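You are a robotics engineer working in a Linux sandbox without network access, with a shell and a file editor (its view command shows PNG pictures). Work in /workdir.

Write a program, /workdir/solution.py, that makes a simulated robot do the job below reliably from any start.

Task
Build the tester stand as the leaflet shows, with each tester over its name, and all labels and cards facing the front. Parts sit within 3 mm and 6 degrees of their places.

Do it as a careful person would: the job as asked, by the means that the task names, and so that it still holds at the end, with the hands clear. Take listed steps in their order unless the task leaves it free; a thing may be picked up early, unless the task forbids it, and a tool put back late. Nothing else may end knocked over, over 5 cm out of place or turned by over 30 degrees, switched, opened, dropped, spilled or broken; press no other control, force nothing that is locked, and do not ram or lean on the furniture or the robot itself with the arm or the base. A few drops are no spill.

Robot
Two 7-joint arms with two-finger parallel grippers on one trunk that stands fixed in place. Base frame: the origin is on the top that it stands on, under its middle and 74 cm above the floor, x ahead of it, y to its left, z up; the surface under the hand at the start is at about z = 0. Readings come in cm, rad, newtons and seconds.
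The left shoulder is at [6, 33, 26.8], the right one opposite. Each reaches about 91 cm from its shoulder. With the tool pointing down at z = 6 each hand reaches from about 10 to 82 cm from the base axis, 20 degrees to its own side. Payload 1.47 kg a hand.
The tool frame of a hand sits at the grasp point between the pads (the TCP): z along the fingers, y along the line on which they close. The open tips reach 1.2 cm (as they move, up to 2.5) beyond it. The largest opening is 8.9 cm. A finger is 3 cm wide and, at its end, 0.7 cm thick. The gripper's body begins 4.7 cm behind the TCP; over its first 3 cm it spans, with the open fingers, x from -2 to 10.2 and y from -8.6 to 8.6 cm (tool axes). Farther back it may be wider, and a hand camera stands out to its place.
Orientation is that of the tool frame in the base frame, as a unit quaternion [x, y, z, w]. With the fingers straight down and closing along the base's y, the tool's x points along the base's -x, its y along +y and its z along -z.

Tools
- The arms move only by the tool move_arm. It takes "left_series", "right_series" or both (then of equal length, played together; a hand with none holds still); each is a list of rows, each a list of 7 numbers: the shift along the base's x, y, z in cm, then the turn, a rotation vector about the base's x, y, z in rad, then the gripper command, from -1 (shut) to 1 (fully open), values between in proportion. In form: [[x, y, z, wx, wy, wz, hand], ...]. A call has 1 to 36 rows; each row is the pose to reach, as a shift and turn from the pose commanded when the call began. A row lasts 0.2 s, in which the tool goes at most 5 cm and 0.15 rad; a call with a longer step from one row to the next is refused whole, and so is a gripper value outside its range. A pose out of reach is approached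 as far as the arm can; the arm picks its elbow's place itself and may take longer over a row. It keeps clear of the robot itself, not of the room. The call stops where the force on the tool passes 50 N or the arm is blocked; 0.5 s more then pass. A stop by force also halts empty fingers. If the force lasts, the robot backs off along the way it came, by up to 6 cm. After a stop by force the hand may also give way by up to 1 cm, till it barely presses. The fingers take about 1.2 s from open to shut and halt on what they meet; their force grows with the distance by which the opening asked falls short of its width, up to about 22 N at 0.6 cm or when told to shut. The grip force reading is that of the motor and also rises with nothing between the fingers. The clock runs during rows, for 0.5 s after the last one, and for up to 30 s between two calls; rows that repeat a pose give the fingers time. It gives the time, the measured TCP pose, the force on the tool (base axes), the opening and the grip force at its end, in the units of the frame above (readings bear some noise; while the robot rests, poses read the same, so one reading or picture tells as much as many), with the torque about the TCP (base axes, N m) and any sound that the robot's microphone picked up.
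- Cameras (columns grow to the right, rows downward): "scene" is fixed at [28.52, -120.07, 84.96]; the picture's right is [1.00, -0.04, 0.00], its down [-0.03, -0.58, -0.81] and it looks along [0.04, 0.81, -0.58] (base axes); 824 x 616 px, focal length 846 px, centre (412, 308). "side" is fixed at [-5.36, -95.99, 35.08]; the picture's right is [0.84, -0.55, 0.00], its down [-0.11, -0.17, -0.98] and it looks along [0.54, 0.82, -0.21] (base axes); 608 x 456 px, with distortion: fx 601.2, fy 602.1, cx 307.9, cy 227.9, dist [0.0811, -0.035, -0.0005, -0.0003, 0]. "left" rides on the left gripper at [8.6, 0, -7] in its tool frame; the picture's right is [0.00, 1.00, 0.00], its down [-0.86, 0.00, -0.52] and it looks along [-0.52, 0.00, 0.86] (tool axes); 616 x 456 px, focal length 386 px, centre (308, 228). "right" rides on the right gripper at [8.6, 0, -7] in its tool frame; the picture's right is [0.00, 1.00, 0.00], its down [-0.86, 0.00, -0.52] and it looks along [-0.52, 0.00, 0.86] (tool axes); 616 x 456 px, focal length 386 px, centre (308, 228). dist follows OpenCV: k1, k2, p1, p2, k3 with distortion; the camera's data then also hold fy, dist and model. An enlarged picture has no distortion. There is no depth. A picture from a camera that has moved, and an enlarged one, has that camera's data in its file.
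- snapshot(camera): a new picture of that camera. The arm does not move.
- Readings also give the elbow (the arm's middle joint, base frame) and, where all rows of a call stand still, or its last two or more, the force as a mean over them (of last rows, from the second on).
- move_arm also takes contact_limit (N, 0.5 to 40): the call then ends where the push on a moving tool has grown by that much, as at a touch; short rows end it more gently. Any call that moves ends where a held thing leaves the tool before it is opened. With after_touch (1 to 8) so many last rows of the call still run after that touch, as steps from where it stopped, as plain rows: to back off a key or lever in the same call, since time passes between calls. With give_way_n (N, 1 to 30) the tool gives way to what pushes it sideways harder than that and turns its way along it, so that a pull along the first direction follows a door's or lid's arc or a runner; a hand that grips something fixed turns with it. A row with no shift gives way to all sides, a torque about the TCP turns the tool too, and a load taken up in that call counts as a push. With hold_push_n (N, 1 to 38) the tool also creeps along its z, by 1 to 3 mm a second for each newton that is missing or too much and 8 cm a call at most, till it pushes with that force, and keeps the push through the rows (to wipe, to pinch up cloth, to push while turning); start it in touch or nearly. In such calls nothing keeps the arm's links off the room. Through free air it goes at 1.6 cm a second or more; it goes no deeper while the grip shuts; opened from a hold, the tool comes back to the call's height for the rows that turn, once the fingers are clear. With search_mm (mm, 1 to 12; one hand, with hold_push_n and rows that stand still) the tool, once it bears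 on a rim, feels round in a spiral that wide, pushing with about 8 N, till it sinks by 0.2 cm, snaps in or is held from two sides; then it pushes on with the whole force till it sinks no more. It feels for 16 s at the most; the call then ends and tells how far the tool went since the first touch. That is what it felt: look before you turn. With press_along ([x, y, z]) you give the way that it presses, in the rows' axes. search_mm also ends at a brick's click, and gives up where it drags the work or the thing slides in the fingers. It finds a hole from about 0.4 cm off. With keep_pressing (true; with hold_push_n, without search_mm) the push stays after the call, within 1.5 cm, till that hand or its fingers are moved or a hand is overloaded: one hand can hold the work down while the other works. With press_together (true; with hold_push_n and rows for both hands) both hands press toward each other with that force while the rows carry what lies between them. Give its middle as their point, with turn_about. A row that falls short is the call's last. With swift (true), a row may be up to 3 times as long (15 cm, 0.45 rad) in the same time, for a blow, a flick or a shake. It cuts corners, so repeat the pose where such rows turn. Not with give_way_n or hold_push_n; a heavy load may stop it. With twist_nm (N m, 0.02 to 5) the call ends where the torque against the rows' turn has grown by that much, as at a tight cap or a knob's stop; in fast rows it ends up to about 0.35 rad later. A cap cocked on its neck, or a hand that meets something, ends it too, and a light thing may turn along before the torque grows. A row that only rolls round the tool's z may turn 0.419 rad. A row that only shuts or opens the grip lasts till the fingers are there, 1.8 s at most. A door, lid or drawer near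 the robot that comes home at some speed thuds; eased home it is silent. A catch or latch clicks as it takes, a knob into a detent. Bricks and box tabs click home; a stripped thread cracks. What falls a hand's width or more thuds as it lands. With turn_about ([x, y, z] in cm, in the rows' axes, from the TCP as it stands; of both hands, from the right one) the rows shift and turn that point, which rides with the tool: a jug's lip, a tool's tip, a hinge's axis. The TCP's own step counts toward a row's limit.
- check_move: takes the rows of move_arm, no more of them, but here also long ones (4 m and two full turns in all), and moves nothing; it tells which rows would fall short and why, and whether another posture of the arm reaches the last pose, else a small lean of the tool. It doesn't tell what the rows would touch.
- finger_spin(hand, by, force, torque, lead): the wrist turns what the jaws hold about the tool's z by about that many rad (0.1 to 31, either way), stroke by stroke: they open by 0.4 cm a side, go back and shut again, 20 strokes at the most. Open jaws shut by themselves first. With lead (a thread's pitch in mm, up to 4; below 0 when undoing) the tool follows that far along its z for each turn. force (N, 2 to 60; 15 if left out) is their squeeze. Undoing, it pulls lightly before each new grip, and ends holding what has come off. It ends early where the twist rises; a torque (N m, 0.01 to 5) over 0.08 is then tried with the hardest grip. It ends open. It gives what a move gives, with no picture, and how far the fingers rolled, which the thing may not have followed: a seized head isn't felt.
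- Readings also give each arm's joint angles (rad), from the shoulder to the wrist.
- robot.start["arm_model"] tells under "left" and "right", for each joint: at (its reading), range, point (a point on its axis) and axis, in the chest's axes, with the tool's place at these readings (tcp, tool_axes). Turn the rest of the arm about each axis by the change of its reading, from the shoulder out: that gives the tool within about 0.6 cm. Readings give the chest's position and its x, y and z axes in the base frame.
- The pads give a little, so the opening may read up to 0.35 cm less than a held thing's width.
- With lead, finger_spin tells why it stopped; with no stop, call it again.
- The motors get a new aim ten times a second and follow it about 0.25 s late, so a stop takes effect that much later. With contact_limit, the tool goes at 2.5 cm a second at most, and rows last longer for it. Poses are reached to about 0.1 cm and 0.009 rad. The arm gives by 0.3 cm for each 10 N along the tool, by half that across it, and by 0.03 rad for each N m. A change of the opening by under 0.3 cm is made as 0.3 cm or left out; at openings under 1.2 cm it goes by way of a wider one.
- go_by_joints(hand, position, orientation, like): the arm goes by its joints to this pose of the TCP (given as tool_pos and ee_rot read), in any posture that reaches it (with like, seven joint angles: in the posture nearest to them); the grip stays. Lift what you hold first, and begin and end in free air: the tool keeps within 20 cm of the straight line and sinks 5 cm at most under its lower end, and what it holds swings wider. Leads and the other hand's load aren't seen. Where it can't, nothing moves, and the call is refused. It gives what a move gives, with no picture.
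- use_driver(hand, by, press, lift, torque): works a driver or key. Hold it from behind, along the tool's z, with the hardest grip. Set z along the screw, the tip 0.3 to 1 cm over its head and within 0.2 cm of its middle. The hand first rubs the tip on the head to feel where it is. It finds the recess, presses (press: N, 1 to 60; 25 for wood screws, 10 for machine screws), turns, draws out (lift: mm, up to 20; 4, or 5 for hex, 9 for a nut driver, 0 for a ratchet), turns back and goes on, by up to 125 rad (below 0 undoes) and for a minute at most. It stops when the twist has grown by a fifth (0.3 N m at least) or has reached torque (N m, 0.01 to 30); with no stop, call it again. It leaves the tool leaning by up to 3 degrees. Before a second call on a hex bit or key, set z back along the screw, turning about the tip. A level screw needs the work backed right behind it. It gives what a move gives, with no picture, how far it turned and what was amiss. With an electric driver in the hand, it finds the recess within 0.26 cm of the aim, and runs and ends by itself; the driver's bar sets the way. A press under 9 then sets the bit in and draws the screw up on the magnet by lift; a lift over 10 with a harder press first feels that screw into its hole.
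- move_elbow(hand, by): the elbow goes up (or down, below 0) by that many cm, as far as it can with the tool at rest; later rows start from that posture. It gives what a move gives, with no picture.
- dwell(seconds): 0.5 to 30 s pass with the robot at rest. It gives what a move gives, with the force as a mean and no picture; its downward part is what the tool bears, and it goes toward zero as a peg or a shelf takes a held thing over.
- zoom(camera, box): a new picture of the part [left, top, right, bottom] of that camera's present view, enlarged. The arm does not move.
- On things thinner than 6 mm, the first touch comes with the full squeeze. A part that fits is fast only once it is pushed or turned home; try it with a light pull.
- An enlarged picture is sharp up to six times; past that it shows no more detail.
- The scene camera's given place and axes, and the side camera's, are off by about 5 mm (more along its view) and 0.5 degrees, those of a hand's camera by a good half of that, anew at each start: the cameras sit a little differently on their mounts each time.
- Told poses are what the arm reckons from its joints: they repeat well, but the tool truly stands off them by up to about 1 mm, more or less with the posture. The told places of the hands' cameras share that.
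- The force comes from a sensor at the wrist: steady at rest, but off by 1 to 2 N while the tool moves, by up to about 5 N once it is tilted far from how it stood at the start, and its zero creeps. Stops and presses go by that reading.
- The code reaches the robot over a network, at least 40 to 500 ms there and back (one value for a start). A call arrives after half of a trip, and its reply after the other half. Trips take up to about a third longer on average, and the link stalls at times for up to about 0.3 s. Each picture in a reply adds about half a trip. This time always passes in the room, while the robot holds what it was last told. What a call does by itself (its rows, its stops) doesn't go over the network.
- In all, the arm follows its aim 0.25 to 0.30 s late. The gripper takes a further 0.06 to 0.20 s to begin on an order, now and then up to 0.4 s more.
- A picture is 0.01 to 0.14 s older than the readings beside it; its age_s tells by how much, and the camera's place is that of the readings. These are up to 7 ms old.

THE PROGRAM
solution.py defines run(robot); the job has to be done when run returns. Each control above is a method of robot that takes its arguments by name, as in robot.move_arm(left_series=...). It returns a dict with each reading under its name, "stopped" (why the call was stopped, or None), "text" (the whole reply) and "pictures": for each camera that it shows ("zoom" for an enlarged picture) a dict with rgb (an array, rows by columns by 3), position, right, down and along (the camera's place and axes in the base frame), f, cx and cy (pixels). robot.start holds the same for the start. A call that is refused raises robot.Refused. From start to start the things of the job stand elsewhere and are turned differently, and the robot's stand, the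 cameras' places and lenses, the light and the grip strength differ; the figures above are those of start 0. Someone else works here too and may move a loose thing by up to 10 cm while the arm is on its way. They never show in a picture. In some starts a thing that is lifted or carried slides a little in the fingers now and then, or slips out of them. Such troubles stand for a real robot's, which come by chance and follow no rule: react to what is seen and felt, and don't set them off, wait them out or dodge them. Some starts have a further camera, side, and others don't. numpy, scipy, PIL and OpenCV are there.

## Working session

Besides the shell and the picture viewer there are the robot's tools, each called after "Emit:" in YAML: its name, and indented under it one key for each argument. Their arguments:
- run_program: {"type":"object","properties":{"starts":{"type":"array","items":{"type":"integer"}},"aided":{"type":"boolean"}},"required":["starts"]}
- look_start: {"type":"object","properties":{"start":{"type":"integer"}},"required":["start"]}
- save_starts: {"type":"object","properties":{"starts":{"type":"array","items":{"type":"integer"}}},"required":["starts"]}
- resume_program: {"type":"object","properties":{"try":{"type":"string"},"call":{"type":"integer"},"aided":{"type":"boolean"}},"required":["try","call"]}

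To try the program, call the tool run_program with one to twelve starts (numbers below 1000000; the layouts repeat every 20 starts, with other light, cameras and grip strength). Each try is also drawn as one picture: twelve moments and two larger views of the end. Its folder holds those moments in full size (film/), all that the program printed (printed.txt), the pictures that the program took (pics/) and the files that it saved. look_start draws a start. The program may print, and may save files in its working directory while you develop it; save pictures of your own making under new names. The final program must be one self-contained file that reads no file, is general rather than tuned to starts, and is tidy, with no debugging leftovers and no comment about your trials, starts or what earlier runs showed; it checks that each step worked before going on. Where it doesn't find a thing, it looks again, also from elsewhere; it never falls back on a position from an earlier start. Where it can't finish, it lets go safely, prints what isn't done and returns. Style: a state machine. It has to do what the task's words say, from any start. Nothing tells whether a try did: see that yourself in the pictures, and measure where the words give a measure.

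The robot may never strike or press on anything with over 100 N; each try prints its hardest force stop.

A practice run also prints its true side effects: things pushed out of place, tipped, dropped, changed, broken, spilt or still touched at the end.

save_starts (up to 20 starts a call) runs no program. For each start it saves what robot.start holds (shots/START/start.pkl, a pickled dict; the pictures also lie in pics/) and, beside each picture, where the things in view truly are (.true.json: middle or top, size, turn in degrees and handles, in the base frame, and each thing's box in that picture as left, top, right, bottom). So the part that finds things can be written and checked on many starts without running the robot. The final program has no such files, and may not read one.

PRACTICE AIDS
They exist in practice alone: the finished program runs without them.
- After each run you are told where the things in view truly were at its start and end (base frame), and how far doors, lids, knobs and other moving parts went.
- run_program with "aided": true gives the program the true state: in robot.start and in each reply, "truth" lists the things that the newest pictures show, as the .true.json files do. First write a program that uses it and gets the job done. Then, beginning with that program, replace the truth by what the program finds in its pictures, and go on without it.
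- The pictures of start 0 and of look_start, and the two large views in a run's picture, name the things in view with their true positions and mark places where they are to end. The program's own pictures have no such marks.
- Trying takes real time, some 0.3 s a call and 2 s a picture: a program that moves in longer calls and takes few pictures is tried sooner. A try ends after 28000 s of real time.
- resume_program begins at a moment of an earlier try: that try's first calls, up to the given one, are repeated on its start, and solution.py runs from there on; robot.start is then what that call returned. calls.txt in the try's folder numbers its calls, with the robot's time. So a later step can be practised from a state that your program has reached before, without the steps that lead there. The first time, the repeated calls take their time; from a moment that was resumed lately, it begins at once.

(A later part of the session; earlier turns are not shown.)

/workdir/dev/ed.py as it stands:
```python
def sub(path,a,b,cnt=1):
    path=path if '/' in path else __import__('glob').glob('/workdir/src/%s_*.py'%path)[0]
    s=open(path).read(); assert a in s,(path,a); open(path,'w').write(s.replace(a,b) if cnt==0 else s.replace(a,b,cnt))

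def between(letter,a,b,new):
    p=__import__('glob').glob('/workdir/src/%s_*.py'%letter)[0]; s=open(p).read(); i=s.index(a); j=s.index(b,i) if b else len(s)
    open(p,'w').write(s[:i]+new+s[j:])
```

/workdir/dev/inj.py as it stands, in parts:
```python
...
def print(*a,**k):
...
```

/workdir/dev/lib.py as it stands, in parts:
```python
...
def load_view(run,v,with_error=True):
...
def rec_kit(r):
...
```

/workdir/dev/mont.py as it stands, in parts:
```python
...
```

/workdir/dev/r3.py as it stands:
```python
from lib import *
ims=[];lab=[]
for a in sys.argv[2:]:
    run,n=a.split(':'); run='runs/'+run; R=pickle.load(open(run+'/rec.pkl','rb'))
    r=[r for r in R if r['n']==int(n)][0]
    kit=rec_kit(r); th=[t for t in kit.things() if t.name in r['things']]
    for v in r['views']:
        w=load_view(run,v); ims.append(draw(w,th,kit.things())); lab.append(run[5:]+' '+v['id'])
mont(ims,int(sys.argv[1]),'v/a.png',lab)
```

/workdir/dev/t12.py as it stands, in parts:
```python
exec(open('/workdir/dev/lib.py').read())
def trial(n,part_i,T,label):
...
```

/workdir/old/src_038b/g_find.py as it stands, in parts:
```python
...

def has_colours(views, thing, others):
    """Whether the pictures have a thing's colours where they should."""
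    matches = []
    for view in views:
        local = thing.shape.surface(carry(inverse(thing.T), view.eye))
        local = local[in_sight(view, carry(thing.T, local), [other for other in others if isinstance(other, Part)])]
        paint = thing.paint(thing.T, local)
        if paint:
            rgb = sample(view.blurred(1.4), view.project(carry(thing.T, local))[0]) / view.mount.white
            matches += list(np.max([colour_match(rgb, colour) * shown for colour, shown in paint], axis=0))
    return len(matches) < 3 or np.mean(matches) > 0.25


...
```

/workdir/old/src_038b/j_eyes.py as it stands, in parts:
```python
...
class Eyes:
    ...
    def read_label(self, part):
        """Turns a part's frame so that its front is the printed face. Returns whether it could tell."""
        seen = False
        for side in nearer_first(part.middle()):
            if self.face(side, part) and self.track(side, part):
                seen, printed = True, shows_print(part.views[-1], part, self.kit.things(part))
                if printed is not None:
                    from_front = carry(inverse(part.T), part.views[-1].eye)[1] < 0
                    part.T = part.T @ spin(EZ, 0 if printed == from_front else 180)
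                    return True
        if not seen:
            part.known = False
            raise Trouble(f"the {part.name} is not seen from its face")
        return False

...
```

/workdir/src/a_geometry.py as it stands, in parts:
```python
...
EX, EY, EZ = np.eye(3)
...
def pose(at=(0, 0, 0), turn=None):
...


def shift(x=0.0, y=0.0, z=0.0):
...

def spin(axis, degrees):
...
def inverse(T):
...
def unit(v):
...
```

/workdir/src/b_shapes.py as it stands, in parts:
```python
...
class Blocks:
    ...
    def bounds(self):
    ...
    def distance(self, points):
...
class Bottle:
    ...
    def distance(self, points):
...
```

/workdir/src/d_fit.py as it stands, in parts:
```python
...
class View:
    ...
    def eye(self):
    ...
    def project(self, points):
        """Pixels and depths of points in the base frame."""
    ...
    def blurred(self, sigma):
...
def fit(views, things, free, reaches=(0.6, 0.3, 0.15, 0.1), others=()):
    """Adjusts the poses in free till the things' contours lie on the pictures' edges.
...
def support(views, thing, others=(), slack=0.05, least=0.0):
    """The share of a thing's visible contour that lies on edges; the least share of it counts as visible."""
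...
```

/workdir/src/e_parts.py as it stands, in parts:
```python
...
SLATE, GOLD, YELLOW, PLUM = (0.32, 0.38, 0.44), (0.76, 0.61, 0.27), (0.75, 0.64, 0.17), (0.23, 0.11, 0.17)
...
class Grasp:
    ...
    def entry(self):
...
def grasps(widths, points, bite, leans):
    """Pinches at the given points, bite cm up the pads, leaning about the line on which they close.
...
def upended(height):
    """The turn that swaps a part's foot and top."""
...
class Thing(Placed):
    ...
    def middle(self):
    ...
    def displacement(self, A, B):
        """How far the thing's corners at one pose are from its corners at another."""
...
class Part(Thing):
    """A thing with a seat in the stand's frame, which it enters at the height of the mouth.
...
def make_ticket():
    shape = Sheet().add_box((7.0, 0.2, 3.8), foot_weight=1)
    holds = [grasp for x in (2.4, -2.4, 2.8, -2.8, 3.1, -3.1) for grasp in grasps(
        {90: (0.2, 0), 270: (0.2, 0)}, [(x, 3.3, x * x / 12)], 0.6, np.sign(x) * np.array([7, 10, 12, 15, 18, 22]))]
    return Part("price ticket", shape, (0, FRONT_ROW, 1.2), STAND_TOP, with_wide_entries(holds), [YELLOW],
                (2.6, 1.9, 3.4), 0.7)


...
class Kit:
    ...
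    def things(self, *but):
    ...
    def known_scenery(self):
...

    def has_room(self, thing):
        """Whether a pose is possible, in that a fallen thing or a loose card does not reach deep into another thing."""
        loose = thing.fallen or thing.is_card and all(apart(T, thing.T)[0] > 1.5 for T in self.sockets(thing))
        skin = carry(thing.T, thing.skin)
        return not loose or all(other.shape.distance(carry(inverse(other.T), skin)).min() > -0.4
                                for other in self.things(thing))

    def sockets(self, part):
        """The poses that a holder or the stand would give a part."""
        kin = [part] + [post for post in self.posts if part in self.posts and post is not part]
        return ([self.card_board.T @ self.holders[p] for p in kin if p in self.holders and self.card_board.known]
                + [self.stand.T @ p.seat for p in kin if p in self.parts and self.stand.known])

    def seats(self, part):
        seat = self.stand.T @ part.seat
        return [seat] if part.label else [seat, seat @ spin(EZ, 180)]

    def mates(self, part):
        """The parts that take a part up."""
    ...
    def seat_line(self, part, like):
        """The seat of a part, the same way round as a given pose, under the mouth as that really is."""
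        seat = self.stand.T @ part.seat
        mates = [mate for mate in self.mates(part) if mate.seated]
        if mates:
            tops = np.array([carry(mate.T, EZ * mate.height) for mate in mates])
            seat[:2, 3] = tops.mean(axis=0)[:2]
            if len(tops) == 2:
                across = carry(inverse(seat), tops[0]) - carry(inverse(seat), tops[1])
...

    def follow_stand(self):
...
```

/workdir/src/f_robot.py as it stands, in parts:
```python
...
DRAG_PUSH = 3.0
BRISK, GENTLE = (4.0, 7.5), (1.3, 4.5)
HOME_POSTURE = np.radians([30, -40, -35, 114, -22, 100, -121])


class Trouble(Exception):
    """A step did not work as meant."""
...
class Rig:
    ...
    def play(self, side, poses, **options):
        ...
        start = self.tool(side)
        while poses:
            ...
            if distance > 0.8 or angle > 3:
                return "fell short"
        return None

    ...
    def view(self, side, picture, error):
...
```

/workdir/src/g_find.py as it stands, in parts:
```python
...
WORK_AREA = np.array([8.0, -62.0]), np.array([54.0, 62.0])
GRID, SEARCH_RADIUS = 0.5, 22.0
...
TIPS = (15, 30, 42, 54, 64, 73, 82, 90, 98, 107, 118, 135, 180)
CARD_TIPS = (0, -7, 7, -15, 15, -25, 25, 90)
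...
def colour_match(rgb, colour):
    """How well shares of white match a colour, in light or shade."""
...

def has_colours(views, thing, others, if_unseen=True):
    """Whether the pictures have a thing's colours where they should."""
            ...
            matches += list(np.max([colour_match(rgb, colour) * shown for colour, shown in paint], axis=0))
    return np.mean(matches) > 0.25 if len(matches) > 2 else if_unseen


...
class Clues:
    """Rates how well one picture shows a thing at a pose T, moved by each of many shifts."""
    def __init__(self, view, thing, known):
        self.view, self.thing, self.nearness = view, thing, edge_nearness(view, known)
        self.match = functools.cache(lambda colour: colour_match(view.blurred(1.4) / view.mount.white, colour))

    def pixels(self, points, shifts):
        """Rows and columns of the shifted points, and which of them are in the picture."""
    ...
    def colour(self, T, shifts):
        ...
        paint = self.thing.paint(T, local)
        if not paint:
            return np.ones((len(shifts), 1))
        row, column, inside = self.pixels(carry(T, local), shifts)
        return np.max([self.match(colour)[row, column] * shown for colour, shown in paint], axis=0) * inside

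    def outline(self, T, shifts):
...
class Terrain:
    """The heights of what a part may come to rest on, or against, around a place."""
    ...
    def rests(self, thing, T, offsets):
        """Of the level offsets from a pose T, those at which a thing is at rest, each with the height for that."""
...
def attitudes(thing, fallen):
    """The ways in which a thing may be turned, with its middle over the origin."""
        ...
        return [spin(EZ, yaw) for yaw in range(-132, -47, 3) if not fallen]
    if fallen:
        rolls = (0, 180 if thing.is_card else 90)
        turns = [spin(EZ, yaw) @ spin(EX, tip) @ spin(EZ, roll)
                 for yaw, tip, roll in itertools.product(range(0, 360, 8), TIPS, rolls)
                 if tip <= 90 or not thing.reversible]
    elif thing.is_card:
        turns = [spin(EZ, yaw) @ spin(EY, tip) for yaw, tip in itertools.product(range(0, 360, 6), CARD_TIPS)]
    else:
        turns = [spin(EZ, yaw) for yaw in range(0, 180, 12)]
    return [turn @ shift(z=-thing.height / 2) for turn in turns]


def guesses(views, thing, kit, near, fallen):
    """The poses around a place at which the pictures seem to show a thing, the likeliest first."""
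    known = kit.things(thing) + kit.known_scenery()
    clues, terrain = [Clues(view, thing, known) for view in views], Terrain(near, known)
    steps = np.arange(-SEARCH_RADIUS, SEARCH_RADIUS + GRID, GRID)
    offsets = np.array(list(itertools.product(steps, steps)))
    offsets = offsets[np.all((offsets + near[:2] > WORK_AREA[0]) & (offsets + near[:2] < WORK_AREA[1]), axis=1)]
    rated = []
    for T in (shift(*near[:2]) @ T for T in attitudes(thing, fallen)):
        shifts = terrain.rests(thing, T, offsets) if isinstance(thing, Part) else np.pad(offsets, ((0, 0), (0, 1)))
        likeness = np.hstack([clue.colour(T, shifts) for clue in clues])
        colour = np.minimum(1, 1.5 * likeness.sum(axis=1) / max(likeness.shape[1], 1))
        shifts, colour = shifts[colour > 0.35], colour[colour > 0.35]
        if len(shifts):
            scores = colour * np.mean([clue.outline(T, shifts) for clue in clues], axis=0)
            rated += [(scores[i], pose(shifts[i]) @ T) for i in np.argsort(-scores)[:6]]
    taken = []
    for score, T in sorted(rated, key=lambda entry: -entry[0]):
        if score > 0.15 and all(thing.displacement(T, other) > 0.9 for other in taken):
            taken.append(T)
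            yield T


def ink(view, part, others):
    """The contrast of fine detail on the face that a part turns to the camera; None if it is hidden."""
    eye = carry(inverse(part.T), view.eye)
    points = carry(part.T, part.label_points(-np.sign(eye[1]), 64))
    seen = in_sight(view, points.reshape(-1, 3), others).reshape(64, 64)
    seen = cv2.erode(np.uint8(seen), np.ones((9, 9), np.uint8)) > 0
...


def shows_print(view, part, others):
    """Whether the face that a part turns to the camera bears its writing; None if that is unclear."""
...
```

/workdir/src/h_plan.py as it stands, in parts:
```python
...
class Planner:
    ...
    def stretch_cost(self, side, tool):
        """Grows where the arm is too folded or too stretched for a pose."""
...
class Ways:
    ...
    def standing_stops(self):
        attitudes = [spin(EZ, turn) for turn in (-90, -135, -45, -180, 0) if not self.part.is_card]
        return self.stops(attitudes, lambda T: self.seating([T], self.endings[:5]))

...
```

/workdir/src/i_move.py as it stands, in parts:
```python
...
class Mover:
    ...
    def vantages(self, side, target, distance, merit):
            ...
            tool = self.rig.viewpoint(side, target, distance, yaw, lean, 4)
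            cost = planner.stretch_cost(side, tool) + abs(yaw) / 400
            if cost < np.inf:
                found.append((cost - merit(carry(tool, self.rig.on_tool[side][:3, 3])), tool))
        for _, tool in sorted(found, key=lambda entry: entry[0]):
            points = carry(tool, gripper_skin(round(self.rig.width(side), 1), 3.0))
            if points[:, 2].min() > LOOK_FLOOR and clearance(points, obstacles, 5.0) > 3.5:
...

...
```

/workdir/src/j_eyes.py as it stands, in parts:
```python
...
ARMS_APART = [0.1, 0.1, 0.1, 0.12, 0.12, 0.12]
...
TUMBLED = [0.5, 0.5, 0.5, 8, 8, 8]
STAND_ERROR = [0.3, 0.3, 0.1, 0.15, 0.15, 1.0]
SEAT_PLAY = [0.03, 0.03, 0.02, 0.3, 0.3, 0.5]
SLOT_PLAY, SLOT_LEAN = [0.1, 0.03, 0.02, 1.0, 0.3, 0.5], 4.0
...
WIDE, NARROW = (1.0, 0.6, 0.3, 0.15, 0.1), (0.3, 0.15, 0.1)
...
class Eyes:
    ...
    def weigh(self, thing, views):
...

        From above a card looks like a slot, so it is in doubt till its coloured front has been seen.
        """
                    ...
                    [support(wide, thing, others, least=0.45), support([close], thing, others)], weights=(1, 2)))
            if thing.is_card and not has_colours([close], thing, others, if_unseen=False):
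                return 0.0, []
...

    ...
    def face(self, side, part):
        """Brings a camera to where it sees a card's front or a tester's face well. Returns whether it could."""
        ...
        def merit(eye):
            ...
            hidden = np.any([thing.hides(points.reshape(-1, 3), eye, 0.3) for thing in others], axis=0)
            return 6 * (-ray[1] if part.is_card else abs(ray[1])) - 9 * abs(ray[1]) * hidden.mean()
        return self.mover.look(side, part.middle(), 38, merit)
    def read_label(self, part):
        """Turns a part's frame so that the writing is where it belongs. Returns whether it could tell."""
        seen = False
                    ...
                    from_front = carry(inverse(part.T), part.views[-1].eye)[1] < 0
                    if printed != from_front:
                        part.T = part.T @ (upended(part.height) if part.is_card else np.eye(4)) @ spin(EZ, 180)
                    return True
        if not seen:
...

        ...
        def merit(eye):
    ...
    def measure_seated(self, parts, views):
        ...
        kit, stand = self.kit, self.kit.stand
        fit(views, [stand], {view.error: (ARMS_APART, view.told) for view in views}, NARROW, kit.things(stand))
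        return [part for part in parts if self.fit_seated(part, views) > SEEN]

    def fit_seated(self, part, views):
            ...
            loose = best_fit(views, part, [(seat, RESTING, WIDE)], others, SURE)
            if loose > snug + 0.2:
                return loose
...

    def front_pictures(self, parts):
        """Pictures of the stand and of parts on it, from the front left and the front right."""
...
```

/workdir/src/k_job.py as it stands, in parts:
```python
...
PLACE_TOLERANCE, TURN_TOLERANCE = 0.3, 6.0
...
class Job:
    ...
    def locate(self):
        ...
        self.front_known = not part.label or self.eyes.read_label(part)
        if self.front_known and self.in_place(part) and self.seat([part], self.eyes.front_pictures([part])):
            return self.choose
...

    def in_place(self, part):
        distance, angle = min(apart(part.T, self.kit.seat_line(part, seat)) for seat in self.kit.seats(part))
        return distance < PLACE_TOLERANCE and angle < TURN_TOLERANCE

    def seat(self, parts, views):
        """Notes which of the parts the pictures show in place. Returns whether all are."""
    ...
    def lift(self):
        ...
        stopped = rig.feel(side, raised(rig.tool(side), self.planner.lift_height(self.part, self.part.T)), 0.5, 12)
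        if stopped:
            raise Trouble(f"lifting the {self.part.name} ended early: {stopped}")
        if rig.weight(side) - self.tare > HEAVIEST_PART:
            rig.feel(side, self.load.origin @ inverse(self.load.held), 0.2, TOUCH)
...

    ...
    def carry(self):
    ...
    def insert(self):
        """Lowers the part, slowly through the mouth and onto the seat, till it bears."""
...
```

```bash
cd /workdir && cat > /tmp/e2.py <<'EOF'
import sys; sys.path.insert(0,'/workdir/dev')
from ed import *
# fell short
sub('f','''BRISK, GENTLE = (4.0, 7.5), (1.3, 4.5)
''','''BRISK, GENTLE = (4.0, 7.5), (1.3, 4.5)
FELL_SHORT = "fell short"
''')
sub('f','                return "fell short"','                return FELL_SHORT')
sub('i','''        if stopped:
            raise Trouble(f"the {side} hand was stopped on its way: {stopped}")
        return bool(legs)''','''        if stopped and stopped != FELL_SHORT:
            raise Trouble(f"the {side} hand was stopped on its way: {stopped}")
        return bool(legs) and not stopped''')
sub('i','''            cost = planner.stretch_cost(side, tool) + abs(yaw) / 400
            if cost < np.inf:
                found.append((cost - merit(carry(tool, self.rig.on_tool[side][:3, 3])), tool))
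        for _, tool in sorted(found, key=lambda entry: entry[0]):
''','''            eye = carry(tool, self.rig.on_tool[side][:3, 3])
            cost = planner.stretch_cost(side, tool) + abs(yaw) / 400 - merit(eye)
            if cost < np.inf:
                found.append((cost, tool))
        for _, tool in sorted(found, key=lambda entry: entry[0]):
''')
# cards
sub('j','''            return 6 * (-ray[1] if part.is_card else abs(ray[1])) - 9 * abs(ray[1]) * hidden.mean()''','''            return -np.inf if part.is_card and ray[1] > -0.15 else 6 * abs(ray[1]) * (1 - 1.5 * hidden.mean())''')
sub('j','''                    if printed != from_front:
                        part.T = part.T @ (upended(part.height) if part.is_card else np.eye(4)) @ spin(EZ, 180)
''','''                    part.T = part.T @ spin(EZ, 0 if printed == from_front else 180)
''')
sub('j','''        """Turns a part's frame so that the writing is where it belongs. Returns whether it could tell."""''','''        """Turns a part's frame so that its front is the printed face. Returns whether it could tell."""''')
sub('j','''so it is in doubt till its coloured front has been seen.''','''so it is in doubt till its printed front has been seen.''')
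sub('j','''not has_colours([close], thing, others, if_unseen=False):''','''not (has_colours([close], thing, others) and shows_print(close, thing, others)):''')
sub('g','def has_colours(views, thing, others, if_unseen=True):','def has_colours(views, thing, others):')
sub('g','return np.mean(matches) > 0.25 if len(matches) > 2 else if_unseen','return len(matches) < 3 or np.mean(matches) > 0.25')
sub('g','''        if not paint:
            return np.ones((len(shifts), 1))
        row, column, inside = self.pixels(carry(T, local), shifts)
''','''        if not paint:
            return np.ones((len(shifts), 1))
        row, column, inside = self.pixels(carry(T, local), shifts)
''')
between('g','    if fallen:\n        rolls','def ink(view','''    if fallen:
        rolls = (0, 180 if thing.is_card else 90)
        turns = [spin(EZ, yaw) @ spin(EX, tip) @ spin(EZ, roll)
                 for yaw, tip, roll in itertools.product(range(0, 360, 8), TIPS, rolls)
                 if tip <= 90 or not (thing.reversible or thing.is_card)]
    elif thing.is_card:
        turns = [spin(EZ, yaw) @ spin(EY, tip) for yaw, tip in itertools.product(range(-180, 1, 6), CARD_TIPS)]
    else:
        turns = [spin(EZ, yaw) for yaw in range(0, 180, 12)]
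    return [turn @ shift(z=-thing.height / 2) for turn in turns]


def possible_poses(thing, kit, near, fallen):
    """The ways in which a thing may rest around a place: each a pose and the shifts that it may have."""
    terrain = Terrain(near, kit.things(thing) + kit.known_scenery())
    steps = np.arange(-SEARCH_RADIUS, SEARCH_RADIUS + GRID, GRID)
    offsets = np.array(list(itertools.product(steps, steps)))
    offsets = offsets[np.all((offsets + near[:2] > WORK_AREA[0]) & (offsets + near[:2] < WORK_AREA[1]), axis=1)]
    for T in (shift(*near[:2]) @ T for T in attitudes(thing, fallen)):
        yield T, terrain.rests(thing, T, offsets) if isinstance(thing, Part) else np.pad(offsets, ((0, 0), (0, 1)))
    if thing.is_card and not fallen:
        yield from ((T, np.zeros((1, 3))) for T in kit.perches(thing))


def guesses(views, thing, kit, near, fallen):
    """The poses around a place at which the pictures seem to show a thing, the likeliest first."""
    clues, rated = [Clues(view, thing, kit.things(thing) + kit.known_scenery()) for view in views], []
    for T, shifts in possible_poses(thing, kit, near, fallen):
        likeness = np.hstack([clue.colour(T, shifts) for clue in clues])
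        colour = np.minimum(1, 1.5 * (likeness.sum(axis=1) + 0.1) / (likeness.shape[1] + 0.3))
        shifts, colour = shifts[colour > 0.35], colour[colour > 0.35]
        if len(shifts):
            scores = colour * np.mean([clue.outline(T, shifts) for clue in clues], axis=0)
            rated += [(scores[i], pose(shifts[i]) @ T) for i in np.argsort(-scores)[:6]]
    taken = []
    for score, T in sorted(rated, key=lambda entry: -entry[0]):
        if score > 0.15 and all(thing.displacement(T, other) > 0.9 for other in taken):
            taken.append(T)
            yield T


''')
sub('e','''    def seats(self, part):''','''    def perches(self, card):
        """The poses of a card that has one lower corner in its holder's slot and rests on the slot's other end."""
        half, depth = card.shape.bounds[1][0], {self.header: 3.0, self.ticket: 1.3}[card]
        for side, run in itertools.product((1, -1), np.arange(0.8 * half, 2 * half, 0.4)):
            slope = spin(EY, -side * np.degrees(np.arcsin(depth / run)))
            yield self.card_board.T @ self.holders[card] @ shift(side * half, 0, depth) @ slope @ shift(side * (half - run))

    def seats(self, part):''')
sub('e','''    return Part("price ticket"''','''    holds += grasps({90: (0.2, 0), 270: (0.2, 0)}, [(x, 3.3, 2) for x in (0, 1.2, -1.2)], 0.6, (0, 15, -15, 30, -30))
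    return Part("price ticket"''')
sub('h','for turn in (-90, -135, -45, -180, 0) if not self.part.is_card]','for turn in (-90, -135, -45, -180, 0) if self.part is not self.kit.header]')
# review robustness
sub('j','''        fit(views, [stand], {view.error: (ARMS_APART, view.told) for view in views}, NARROW, kit.things(stand))
''','''        free = {stand: STAND_PLAY, **{view.error: (ARMS_APART, view.told) for view in views}}
        fit(views, [stand], free, NARROW, kit.things(stand))
        kit.follow_stand()
''')
sub('j','''STAND_ERROR = [0.3, 0.3, 0.1, 0.15, 0.15, 1.0]
''','''STAND_ERROR, STAND_PLAY = [0.3, 0.3, 0.1, 0.15, 0.15, 1.0], [0.1, 0.1, 0.03, 0.05, 0.05, 1.0]
''')
sub('j','''            if loose > snug + 0.2:''','''            if loose > snug + 0.2 and part.T[2, 3] > seat[2, 3] - 0.15:''')
sub('e','''        mates = [mate for mate in self.mates(part) if mate.seated]
        if mates:
''','''        mates = self.mates(part)
        if mates and all(mate.seated for mate in mates):
''')
sub('k','''        if self.front_known and self.in_place(part) and self.seat([part], self.eyes.front_pictures([part])):''','''        if self.front_known and self.in_place(part, 3) and self.seat([part], self.eyes.front_pictures([part])):''')
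sub('k','''    def in_place(self, part):''','''    def in_place(self, part, leeway=1):''')
sub('k','''        return distance < PLACE_TOLERANCE and angle < TURN_TOLERANCE''','''        return distance < leeway * PLACE_TOLERANCE and angle < leeway * TURN_TOLERANCE''')
EOF
python3 /tmp/e2.py; export OMP_NUM_THREADS=1 OPENBLAS_NUM_THREADS=1; (python3 dev/t13.py 039_start13:746 039_start4:930 > /tmp/a.txt &  python3 dev/t13.py 039_start7:741 038_start7:680 > /tmp/b.txt; wait); cat /tmp/a.txt /tmp/b.txt
```

```text
039_start13:746 truth [20.6, 24.8, 3.5] -91.0 16
   sock [20.6 26.9  2.6] -> [20.72 26.87  2.56] y-92 t0 s 0.71 True [0.92, 0.39, 0.61]
   sock [22.   2.7  3.1] -> [21.85  2.42  2.15] y-91 t8 s 0.81 False [0.63, 0.97, 0.82]
   1s
   up [20.5 24.8  3.5] -> [20.64 24.81  2.71] y-91 t0 s 0.70 True [0.97, 0.55, 0.56]
   up [20.5 23.9  3.8] -> [20.67 24.75  2.71] y-91 t1 s 0.70 True [0.97, 0.51, 0.59]
   up [20.6 25.9  3.3] -> [20.68 26.16  2.7 ] y-91 t0 s 0.71 True [0.95, 0.55, 0.6]
   up [20.5 25.3  3.9] -> [20.67 25.19  2.69] y-91 t0 s 0.72 True [0.96, 0.58, 0.59]
   up [20.5 24.3  3.9] -> [20.64 24.8   2.71] y-91 t0 s 0.69 True [0.97, 0.54, 0.55]
   3s
   fall [34.  30.8  2.8] -> [34.01 31.05  2.06] y-92 t15 s 0.79 False [0.96, 0.96, 0.48]
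   fall [34.  31.8  2.8] -> [33.98 32.22  2.16] y-91 t14 s 0.81 False [0.94, 0.94, 0.54]
   fall [34.  32.8  2.8] -> [34.24 33.47  2.11] y-91 t20 s 0.67 False [0.96, 0.76, 0.37]
   fall [34.  31.3  2.9] -> [33.61 31.21  3.49] y-91 t29 s 0.61 True [0.63, 0.86, 0.4]
   fall [34.  30.3  2.9] -> [34.05 30.35  2.51] y-90 t23 s 0.68 True [0.59, 0.87, 0.62]
   10s
039_start4:930 truth [12.5, 7.5, 1.9] -85.0 0
   sock [20.8 23.   2.6] -> [20.35 22.16  2.71] y-90 t0 s 0.48 False [0.2, 0.05, 0.72]
   sock [18.2 -3.8  3.1] -> [18.2  -3.77  2.45] y-79 t7 s 0.87 False [0.88, 0.77, 0.98]
   1s
   1s
   fall [19.8 -5.2  4.3] -> [19.78 -5.26  4.3 ] y103 t0 s 0.47 True [0.52, 0.23, 0.68]
   fall [ 39.3 -23.7   1.9] -> [ 39.81 -23.62   1.75] y-99 t29 s 0.90 False [0.0, 0.97, 0.84]
   fall [20.3 -6.2  4.3] -> [20.38 -6.42  4.29] y-70 t0 s 0.48 False [0.49, 0.46, 0.49]
   fall [15.8 -1.7  1.9] -> [16.17 -1.14  1.91] y102 t0 s 0.64 True [0.59, 0.6, 0.75]
   fall [19.3 -3.2  4.3] -> [19.24 -3.02  4.3 ] y99 t0 s 0.48 True [0.55, 0.34, 0.57]
   10s
039_start7:741 truth [22.4, 1.7, 3.7] -80.0 49
   sock [20.6 26.5  2.6] -> [20.55 26.66  2.53] y-89 t6 s 0.94 True [0.94, 0.88, 1.0]
   sock [21.7  1.7  3.1] -> [20.96  1.16  4.3 ] y-83 t0 s 0.54 True [0.59, 0.0, 0.48]
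   1s
   up [20.6 26.6  3.2] -> [20.43 26.47  2.58] y-90 t0 s 0.88 True [0.82, 0.83, 1.0]
   up [20.6 26.4  3.2] -> [20.43 26.47  2.58] y-90 t0 s 0.88 True [0.82, 0.83, 1.0]
   up [20.6 27.5  3.3] -> [20.51 26.93  3.27] y-89 t16 s 0.88 True [0.9, 0.8, 0.94]
   up [20.6 25.5  3.3] -> [20.4  25.68  2.69] y-90 t0 s 0.84 True [0.73, 0.86, 0.92]
   up [20.6 24.4  3.5] -> [20.4  24.97  2.7 ] y-90 t0 s 0.75 True [0.63, 0.8, 0.81]
   3s
   fall [33.9 26.   2.8] -> [33.24 26.09  2.69] y-90 t0 s 0.84 False [0.76, 0.83, 0.93]
   fall [33.4 29.5  2.9] -> [33.22 29.82  2.74] y-89 t27 s 0.98 True [0.96, 0.99, 0.99]
   fall [33.9 27.   2.8] -> [33.24 26.74  2.69] y-90 t0 s 0.86 False [0.76, 0.83, 0.97]
   fall [33.9 28.   2.8] -> [33.23 28.15  2.69] y-90 t0 s 0.82 False [0.7, 0.83, 0.94]
   fall [33.9 25.   2.8] -> [33.24 24.75  2.7 ] y-90 t0 s 0.79 False [0.68, 0.75, 0.95]
   10s
038_start7:680 truth [16.0, 21.0, 1.9] -87.0 0
   sock [20.6 26.5  2.6] -> [19.84 25.9   2.7 ] y-90 t0 s 0.86 False [0.92, 0.78, 0.88]
   sock [21.7  1.7  3.1] -> [21.37  1.8   2.58] y-80 t7 s 0.88 False [0.32, 0.93, 0.83]
   1s
   up [15.7 20.8  2.3] -> [15.92 20.98  1.9 ] y-88 t0 s 0.98 True [1.0, 0.94, 0.99]
   up [15.7 20.8  2.3] -> [15.92 20.98  1.9 ] y-88 t0 s 0.98 True [1.0, 0.94, 0.99]
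   up [16.2 20.3  1.9] -> [15.92 20.98  1.9 ] y-88 t0 s 0.98 True [1.0, 0.94, 0.99]
   up [23.2  2.8  6.7] -> [23.07  2.91  6.4 ] y-81 t9 s 0.62 True [0.56, 0.68, 0.59]
   up [23.2  2.8  6.3] -> [23.1   2.82  4.3 ] y-80 t0 s 0.54 False [0.41, 0.68, 0.5]
   2s
   fall [18.2  9.3  1.9] -> [18.75  9.32  1.89] y-79 t0 s 0.65 False [0.83, 0.48, 0.64]
   fall [18.7  6.8  1.9] -> [19.35  6.49  1.58] y-78 t14 s 0.69 True [0.5, 0.78, 0.7]
   fall [21.2 26.3  2.2] -> [21.24 25.97  1.69] y-89 t32 s 0.93 True [0.93, 0.9, 0.94]
   fall [31.2 31.8  3.7] -> [31.57 31.91  3.38] y91 t5 s 0.85 True [0.85, 0.68, 0.95]
   fall [34.7 33.3  1.7] -> [33.75 32.48  2.7 ] y-86 t0 s 0.30 False [0.44, 0.02, 0.25]
   8s
```

```bash
cd /workdir && export OMP_NUM_THREADS=1 OPENBLAS_NUM_THREADS=1; python3 dev/r3.py 3 039_start4:930 039_start4:986 039_start7:741
```

```text
(no output)
```

View /workdir/v/a.png

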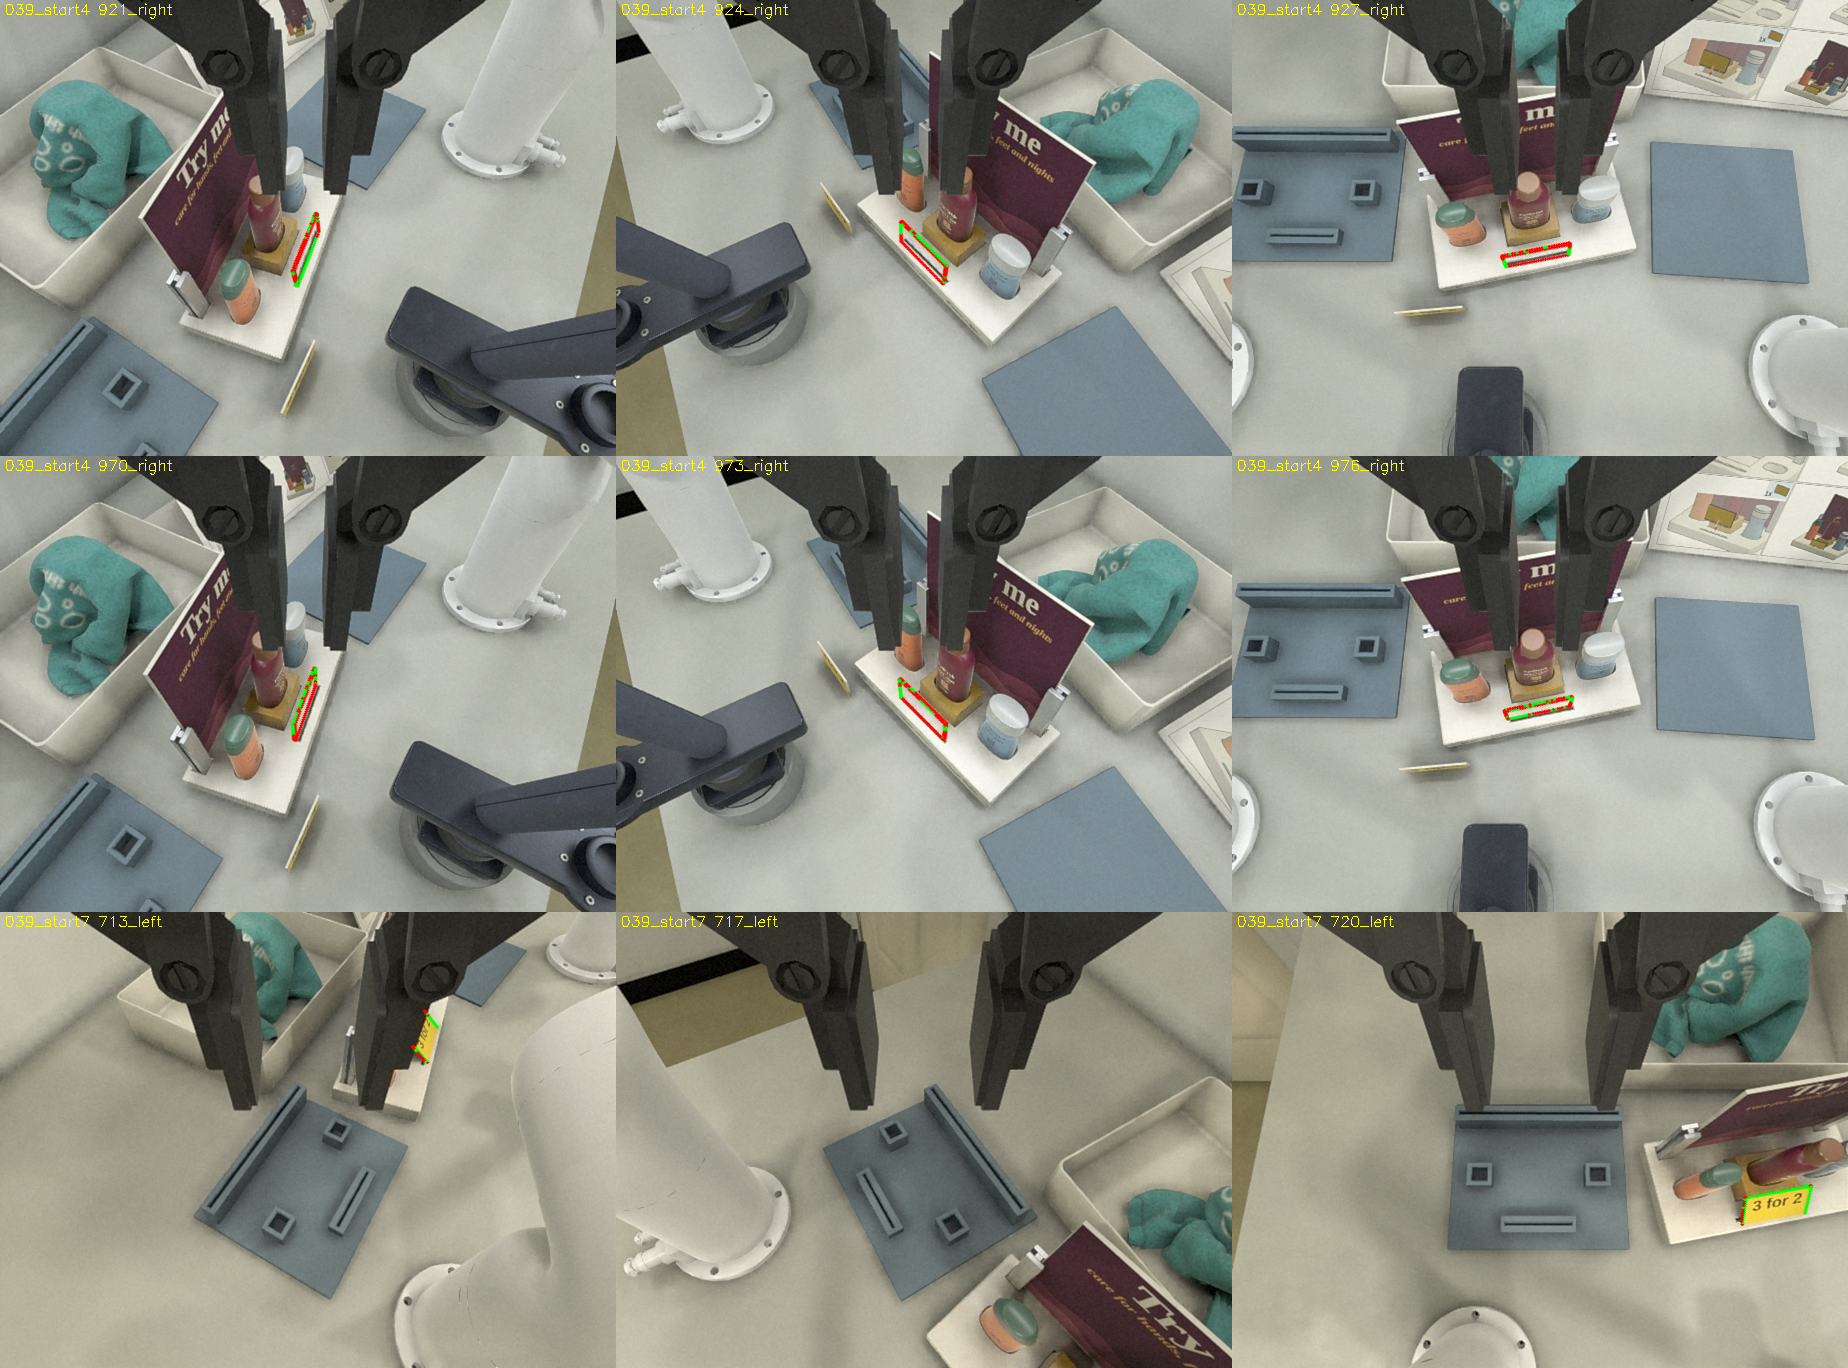

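```bash
cd /workdir && cat > /tmp/e3.py <<'EOF'
import sys; sys.path.insert(0,'/workdir/dev')
from ed import *
sub('g','''        colour = np.minimum(1, 1.5 * (likeness.sum(axis=1) + 0.1) / (likeness.shape[1] + 0.3))
''','''        colour = np.minimum(1, 1.5 * likeness.sum(axis=1) / max(likeness.shape[1], 1))
''')
sub('g','''        self.match = functools.cache(lambda colour: colour_match(view.blurred(1.4) / view.mount.white, colour))
''','''        self.match = functools.cache(self.colour_map)

    def colour_map(self, colour):
        """How well each pixel has a colour; a card's is spread a little, as it may show as a mere sliver."""
        blur, spread = (0.7, 5) if self.thing.is_card else (1.4, 1)
        return cv2.dilate(colour_match(self.view.blurred(blur) / self.view.mount.white, colour), np.ones((spread, spread)))
''')
between('e','    def has_room(self, thing):','    def sockets(self, part):','''    def has_room(self, thing):
        """Whether a pose is possible: a fallen thing, or a card that is in no slot, can't reach deep into another."""
        foot, skin = carry(thing.T, thing.corners[::2]), carry(thing.T, thing.skin)
        slotted = any(np.abs(carry(inverse(T), foot)[:, 1]).max() < 0.6 and abs(T[:3, 1] @ thing.T[:3, 1]) > 0.95
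                      for T in self.sockets(thing))
        loose = not slotted if thing.is_card else thing.fallen
        return not loose or all(other.shape.distance(carry(inverse(other.T), skin)).min() > -0.3
                                for other in self.things(thing))

''')
EOF
python3 /tmp/e3.py; sed -i 's/min() > -0.3$/min() > -0.4/' src/e_parts.py; export OMP_NUM_THREADS=1 OPENBLAS_NUM_THREADS=1; (python3 dev/t13.py 039_start13:746 039_start4:930 039_start4:986 > /tmp/a.txt &  python3 dev/t13.py 039_start7:741 039_start7:783 038_start2:724 > /tmp/b.txt; wait); cat /tmp/a.txt /tmp/b.txt | grep -v sock
```

```text
039_start13:746 truth [20.6, 24.8, 3.5] -91.0 16
   1s
   up [20.5 24.8  3.5] -> [20.55 24.82  3.38] y-91 t15 s 0.88 True [1.0, 0.72, 0.9]
   up [20.5 24.8  4.3] -> [20.52 24.84  3.57] y-91 t13 s 0.86 True [1.0, 0.74, 0.82]
   up [20.6 25.9  3.3] -> [20.56 24.82  3.31] y-91 t14 s 0.88 True [0.97, 0.74, 0.89]
   up [20.5 25.3  3.9] -> [20.59 25.13  3.64] y-91 t6 s 0.78 True [0.97, 0.71, 0.66]
   up [20.5 23.9  3.8] -> [20.54 24.8   3.41] y-91 t15 s 0.89 True [1.0, 0.75, 0.9]
   3s
   fall [24.   3.3  6.7] -> [24.28  2.87  5.89] y-82 t16 s 0.51 True [0.6, 0.47, 0.46]
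   3s
039_start4:930 truth [12.5, 7.5, 1.9] -85.0 0
   1s
   up [19.8 -3.7  6.8] -> [19.74 -3.93  6.89] y-71 t31 s 0.51 False [0.57, 0.49, 0.49]
   up [19.8 -3.7  6.5] -> [19.67 -4.01  4.3 ] y-73 t0 s 0.48 False [0.51, 0.44, 0.49]
   up [19.8 -3.7  7.3] -> [20.08 -4.05  6.64] y-78 t17 s 0.51 False [0.53, 0.54, 0.48]
   3s
   fall [20.3 -4.7  6.7] -> [20.34 -4.61  6.71] y-56 t16 s 0.45 True [0.47, 0.44, 0.43]
   3s
039_start4:986 truth [12.5, 7.5, 1.9] -85.0 0
   1s
   up [20.  -4.   6.9] -> [19.6  -3.87  4.31] y-75 t0 s 0.50 False [0.58, 0.4, 0.55]
   up [20.  -4.5  6.8] -> [19.98 -4.17  6.75] y-71 t31 s 0.52 False [0.48, 0.53, 0.53]
   up [20.  -4.   6.5] -> [19.6  -3.87  4.31] y-75 t0 s 0.50 False [0.58, 0.4, 0.55]
   3s
   fall [20.  -4.5  6.7] -> [19.92 -4.38  4.31] y-57 t0 s 0.41 False [0.4, 0.42, 0.41]
   3s
039_start7:741 truth [22.4, 1.7, 3.7] -80.0 49
   1s
   up [22.4  5.   5.9] -> [22.43  5.54  5.89] y-160 t89 s 0.50 True [0.44, 0.0, 0.57]
   up [22.9  4.5  5.9] -> [23.02  4.45  5.9 ] y-168 t90 s 0.44 True [0.42, 0.0, 0.46]
   up [22.9  4.5  5.2] -> [22.76  4.15  4.3 ] y-81 t0 s 0.60 True [0.73, 0.0, 0.48]
   up [22.4  5.5  5.9] -> [22.44  5.58  5.89] y-162 t89 s 0.62 True [0.61, 0.0, 0.63]
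   up [22.9  4.5  6.4] -> [22.76  4.15  4.3 ] y-81 t0 s 0.60 True [0.73, 0.0, 0.46]
   3s
   fall [21.4  4.5  4.3] -> [21.34  4.49  4.3 ] y120 t0 s 0.48 True [0.53, 0.0, 0.42]
   fall [22.4  4.5  6.7] -> [22.33  4.23  4.3 ] y116 t0 s 0.44 True [0.39, 0.0, 0.53]
   fall [21.9  6.5  6.7] -> [22.05  5.85  4.3 ] y114 t0 s 0.44 False [0.54, 0.06, 0.37]
   fall [21.4  5.5  4.3] -> [21.18  5.82  4.3 ] y120 t0 s 0.49 True [0.54, 0.0, 0.43]
   4s
039_start7:783 truth [22.4, 1.7, 3.7] -80.0 49
   1s
   up [21.   2.   4.8] -> [20.53  1.63  5.93] y-79 t2 s 0.60 True [0.69, 0.51, 0.6]
   up [21.   2.   4.8] -> [20.58  1.29  5.96] y-80 t10 s 0.56 True [0.68, 0.43, 0.58]
   up [21.   1.5  4.3] -> [20.73  0.7   5.63] y-79 t2 s 0.62 True [0.69, 0.56, 0.62]
   up [21.   2.5  4.3] -> [20.36  2.53  5.75] y-79 t5 s 0.57 True [0.71, 0.48, 0.53]
   up [23.   0.5  5.9] -> [23.23  0.31  5.84] y-26 t84 s 0.49 True [0.54, 0.46, 0.46]
   3s
   fall [22.5  1.5  4.1] -> [22.39  1.66  3.63] y-80 t47 s 0.94 True [0.95, 0.96, 0.91]
   fall [22.5  1.5  3.9] -> [22.37  1.66  3.6 ] y-80 t48 s 0.94 True [0.96, 0.96, 0.9]
   fall [21.5  1.5  2.7] -> [21.5   1.49  2.82] y-80 t54 s 0.63 True [0.62, 0.57, 0.71]
   fall [21.5  2.   2.5] -> [21.62  1.92  2.49] y-84 t90 s 0.41 True [0.28, 0.61, 0.34]
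   fall [21.5  1.5  3. ] -> [21.47  1.55  2.87] y-82 t51 s 0.63 True [0.66, 0.63, 0.6]
   5s
038_start2:724 truth [26.1, 18.4, 1.9] 93.0 180
   1s
   up [26.4 18.5  1.9] -> [26.34 18.39  1.88] y-86 t0 s 0.94 True [0.91, 0.94, 0.96]
   up [26.4 18.   2.3] -> [26.34 18.39  1.88] y-86 t0 s 0.94 True [0.91, 0.94, 0.96]
   up [26.4 17.5  1.9] -> [26.4  17.44  1.89] y-86 t0 s 0.83 True [0.76, 0.87, 0.86]
   up [26.4 18.   2.3] -> [26.34 18.39  1.88] y-86 t0 s 0.94 True [0.91, 0.95, 0.96]
   up [26.4 16.5  1.9] -> [26.39 16.61  2.21] y-87 t1 s 0.78 True [0.68, 0.85, 0.8]
   3s
   fall [25.9 18.5  1.9] -> [26.34 18.38  1.89] y-86 t0 s 0.94 True [0.91, 0.94, 0.96]
   fall [26.4 18.5  1.2] -> [26.67 19.05  0.09] y92 t91 s 0.74 False [0.75, 0.67, 0.81]
   fall [26.4 15.   1.9] -> [26.54 15.1   1.9 ] y-87 t0 s 0.66 False [0.55, 0.72, 0.71]
   fall [25.9 18.   1.5] -> [26.34 18.39  1.86] y-86 t0 s 0.95 True [0.9, 0.96, 0.99]
   fall [26.4 18.5  0.7] -> [26.67 19.06  0.09] y92 t91 s 0.74 False [0.74, 0.68, 0.8]
   4s
```

```bash
cd /workdir && export OMP_NUM_THREADS=1 OPENBLAS_NUM_THREADS=1; cat > /tmp/x.py <<'EOF'
import sys; sys.path.insert(0,'/workdir/dev')
from lib import *
run='/workdir/runs/039_start4'; R=pickle.load(open(run+'/rec.pkl','rb'))
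r=[r for r in R if r['n']==930 and r['tag']=='search'][0]; kit=rec_kit(r); p=kit.ticket; p.known=False
views=[load_view(run,v,False) for v in r['views']]; print(r['near'])
p.T=shift(12.5,7.5,0)@spin(EZ,-85)
ims=[]
for v in views:
    c=Clues(v,p,kit.things(p)); z=np.zeros((1,3))
    print(v.eye, unit(v.eye-p.middle())@p.T[:3,1], c.colour(p.T,z), c.outline(p.T,z), support([v],p))
    px=v.project(p.middle())[0].astype(int); crop=v.rgb[px[1]-45:px[1]+45,px[0]-45:px[0]+45]
    ims.append(cv2.resize(crop[::-1,::-1,::-1].astype('u1'),None,fx=5,fy=5,interpolation=0))
    m=c.match(YELLOW)[px[1]-45:px[1]+45,px[0]-45:px[0]+45]; print(m.max(), v.mount.white)
    d=crop.reshape(-1,3); print(d[np.argsort(d[:,2]-d[:,0])[[0,10,30]]]/v.mount.white)
cv2.imwrite('/workdir/v/a.png',np.hstack(ims))
EOF
python3 /tmp/x.py
```

```text
[18.26 -3.72  4.5 ]
[ 8.51 12.73 40.94] -0.0889288242801308 [] [0.74] 0.6238370399923021
0.21692136057908978 [203.04 202.12 188.44]
[[0.8  0.71 0.35]
 [0.76 0.68 0.36]
 [0.75 0.67 0.38]]
[  8.92 -20.4   40.86] -0.12477527935173371 [[0.05 0.39 0.51 0.5  0.5  0.41 0.46 0.21 0.49]] [0.69] 0.6955773451089461
0.5302998954285513 [203.04 202.12 188.44]
[[0.78 0.69 0.31]
 [0.62 0.54 0.19]
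 [0.59 0.52 0.2 ]]
[ 9.61 -3.86 44.55] -0.08753064335901285 [] [0.68] 0.49835864681759556
0.1126858923584989 [203.04 202.12 188.44]
[[0.84 0.75 0.39]
 [0.75 0.68 0.38]
 [0.71 0.63 0.36]]
```

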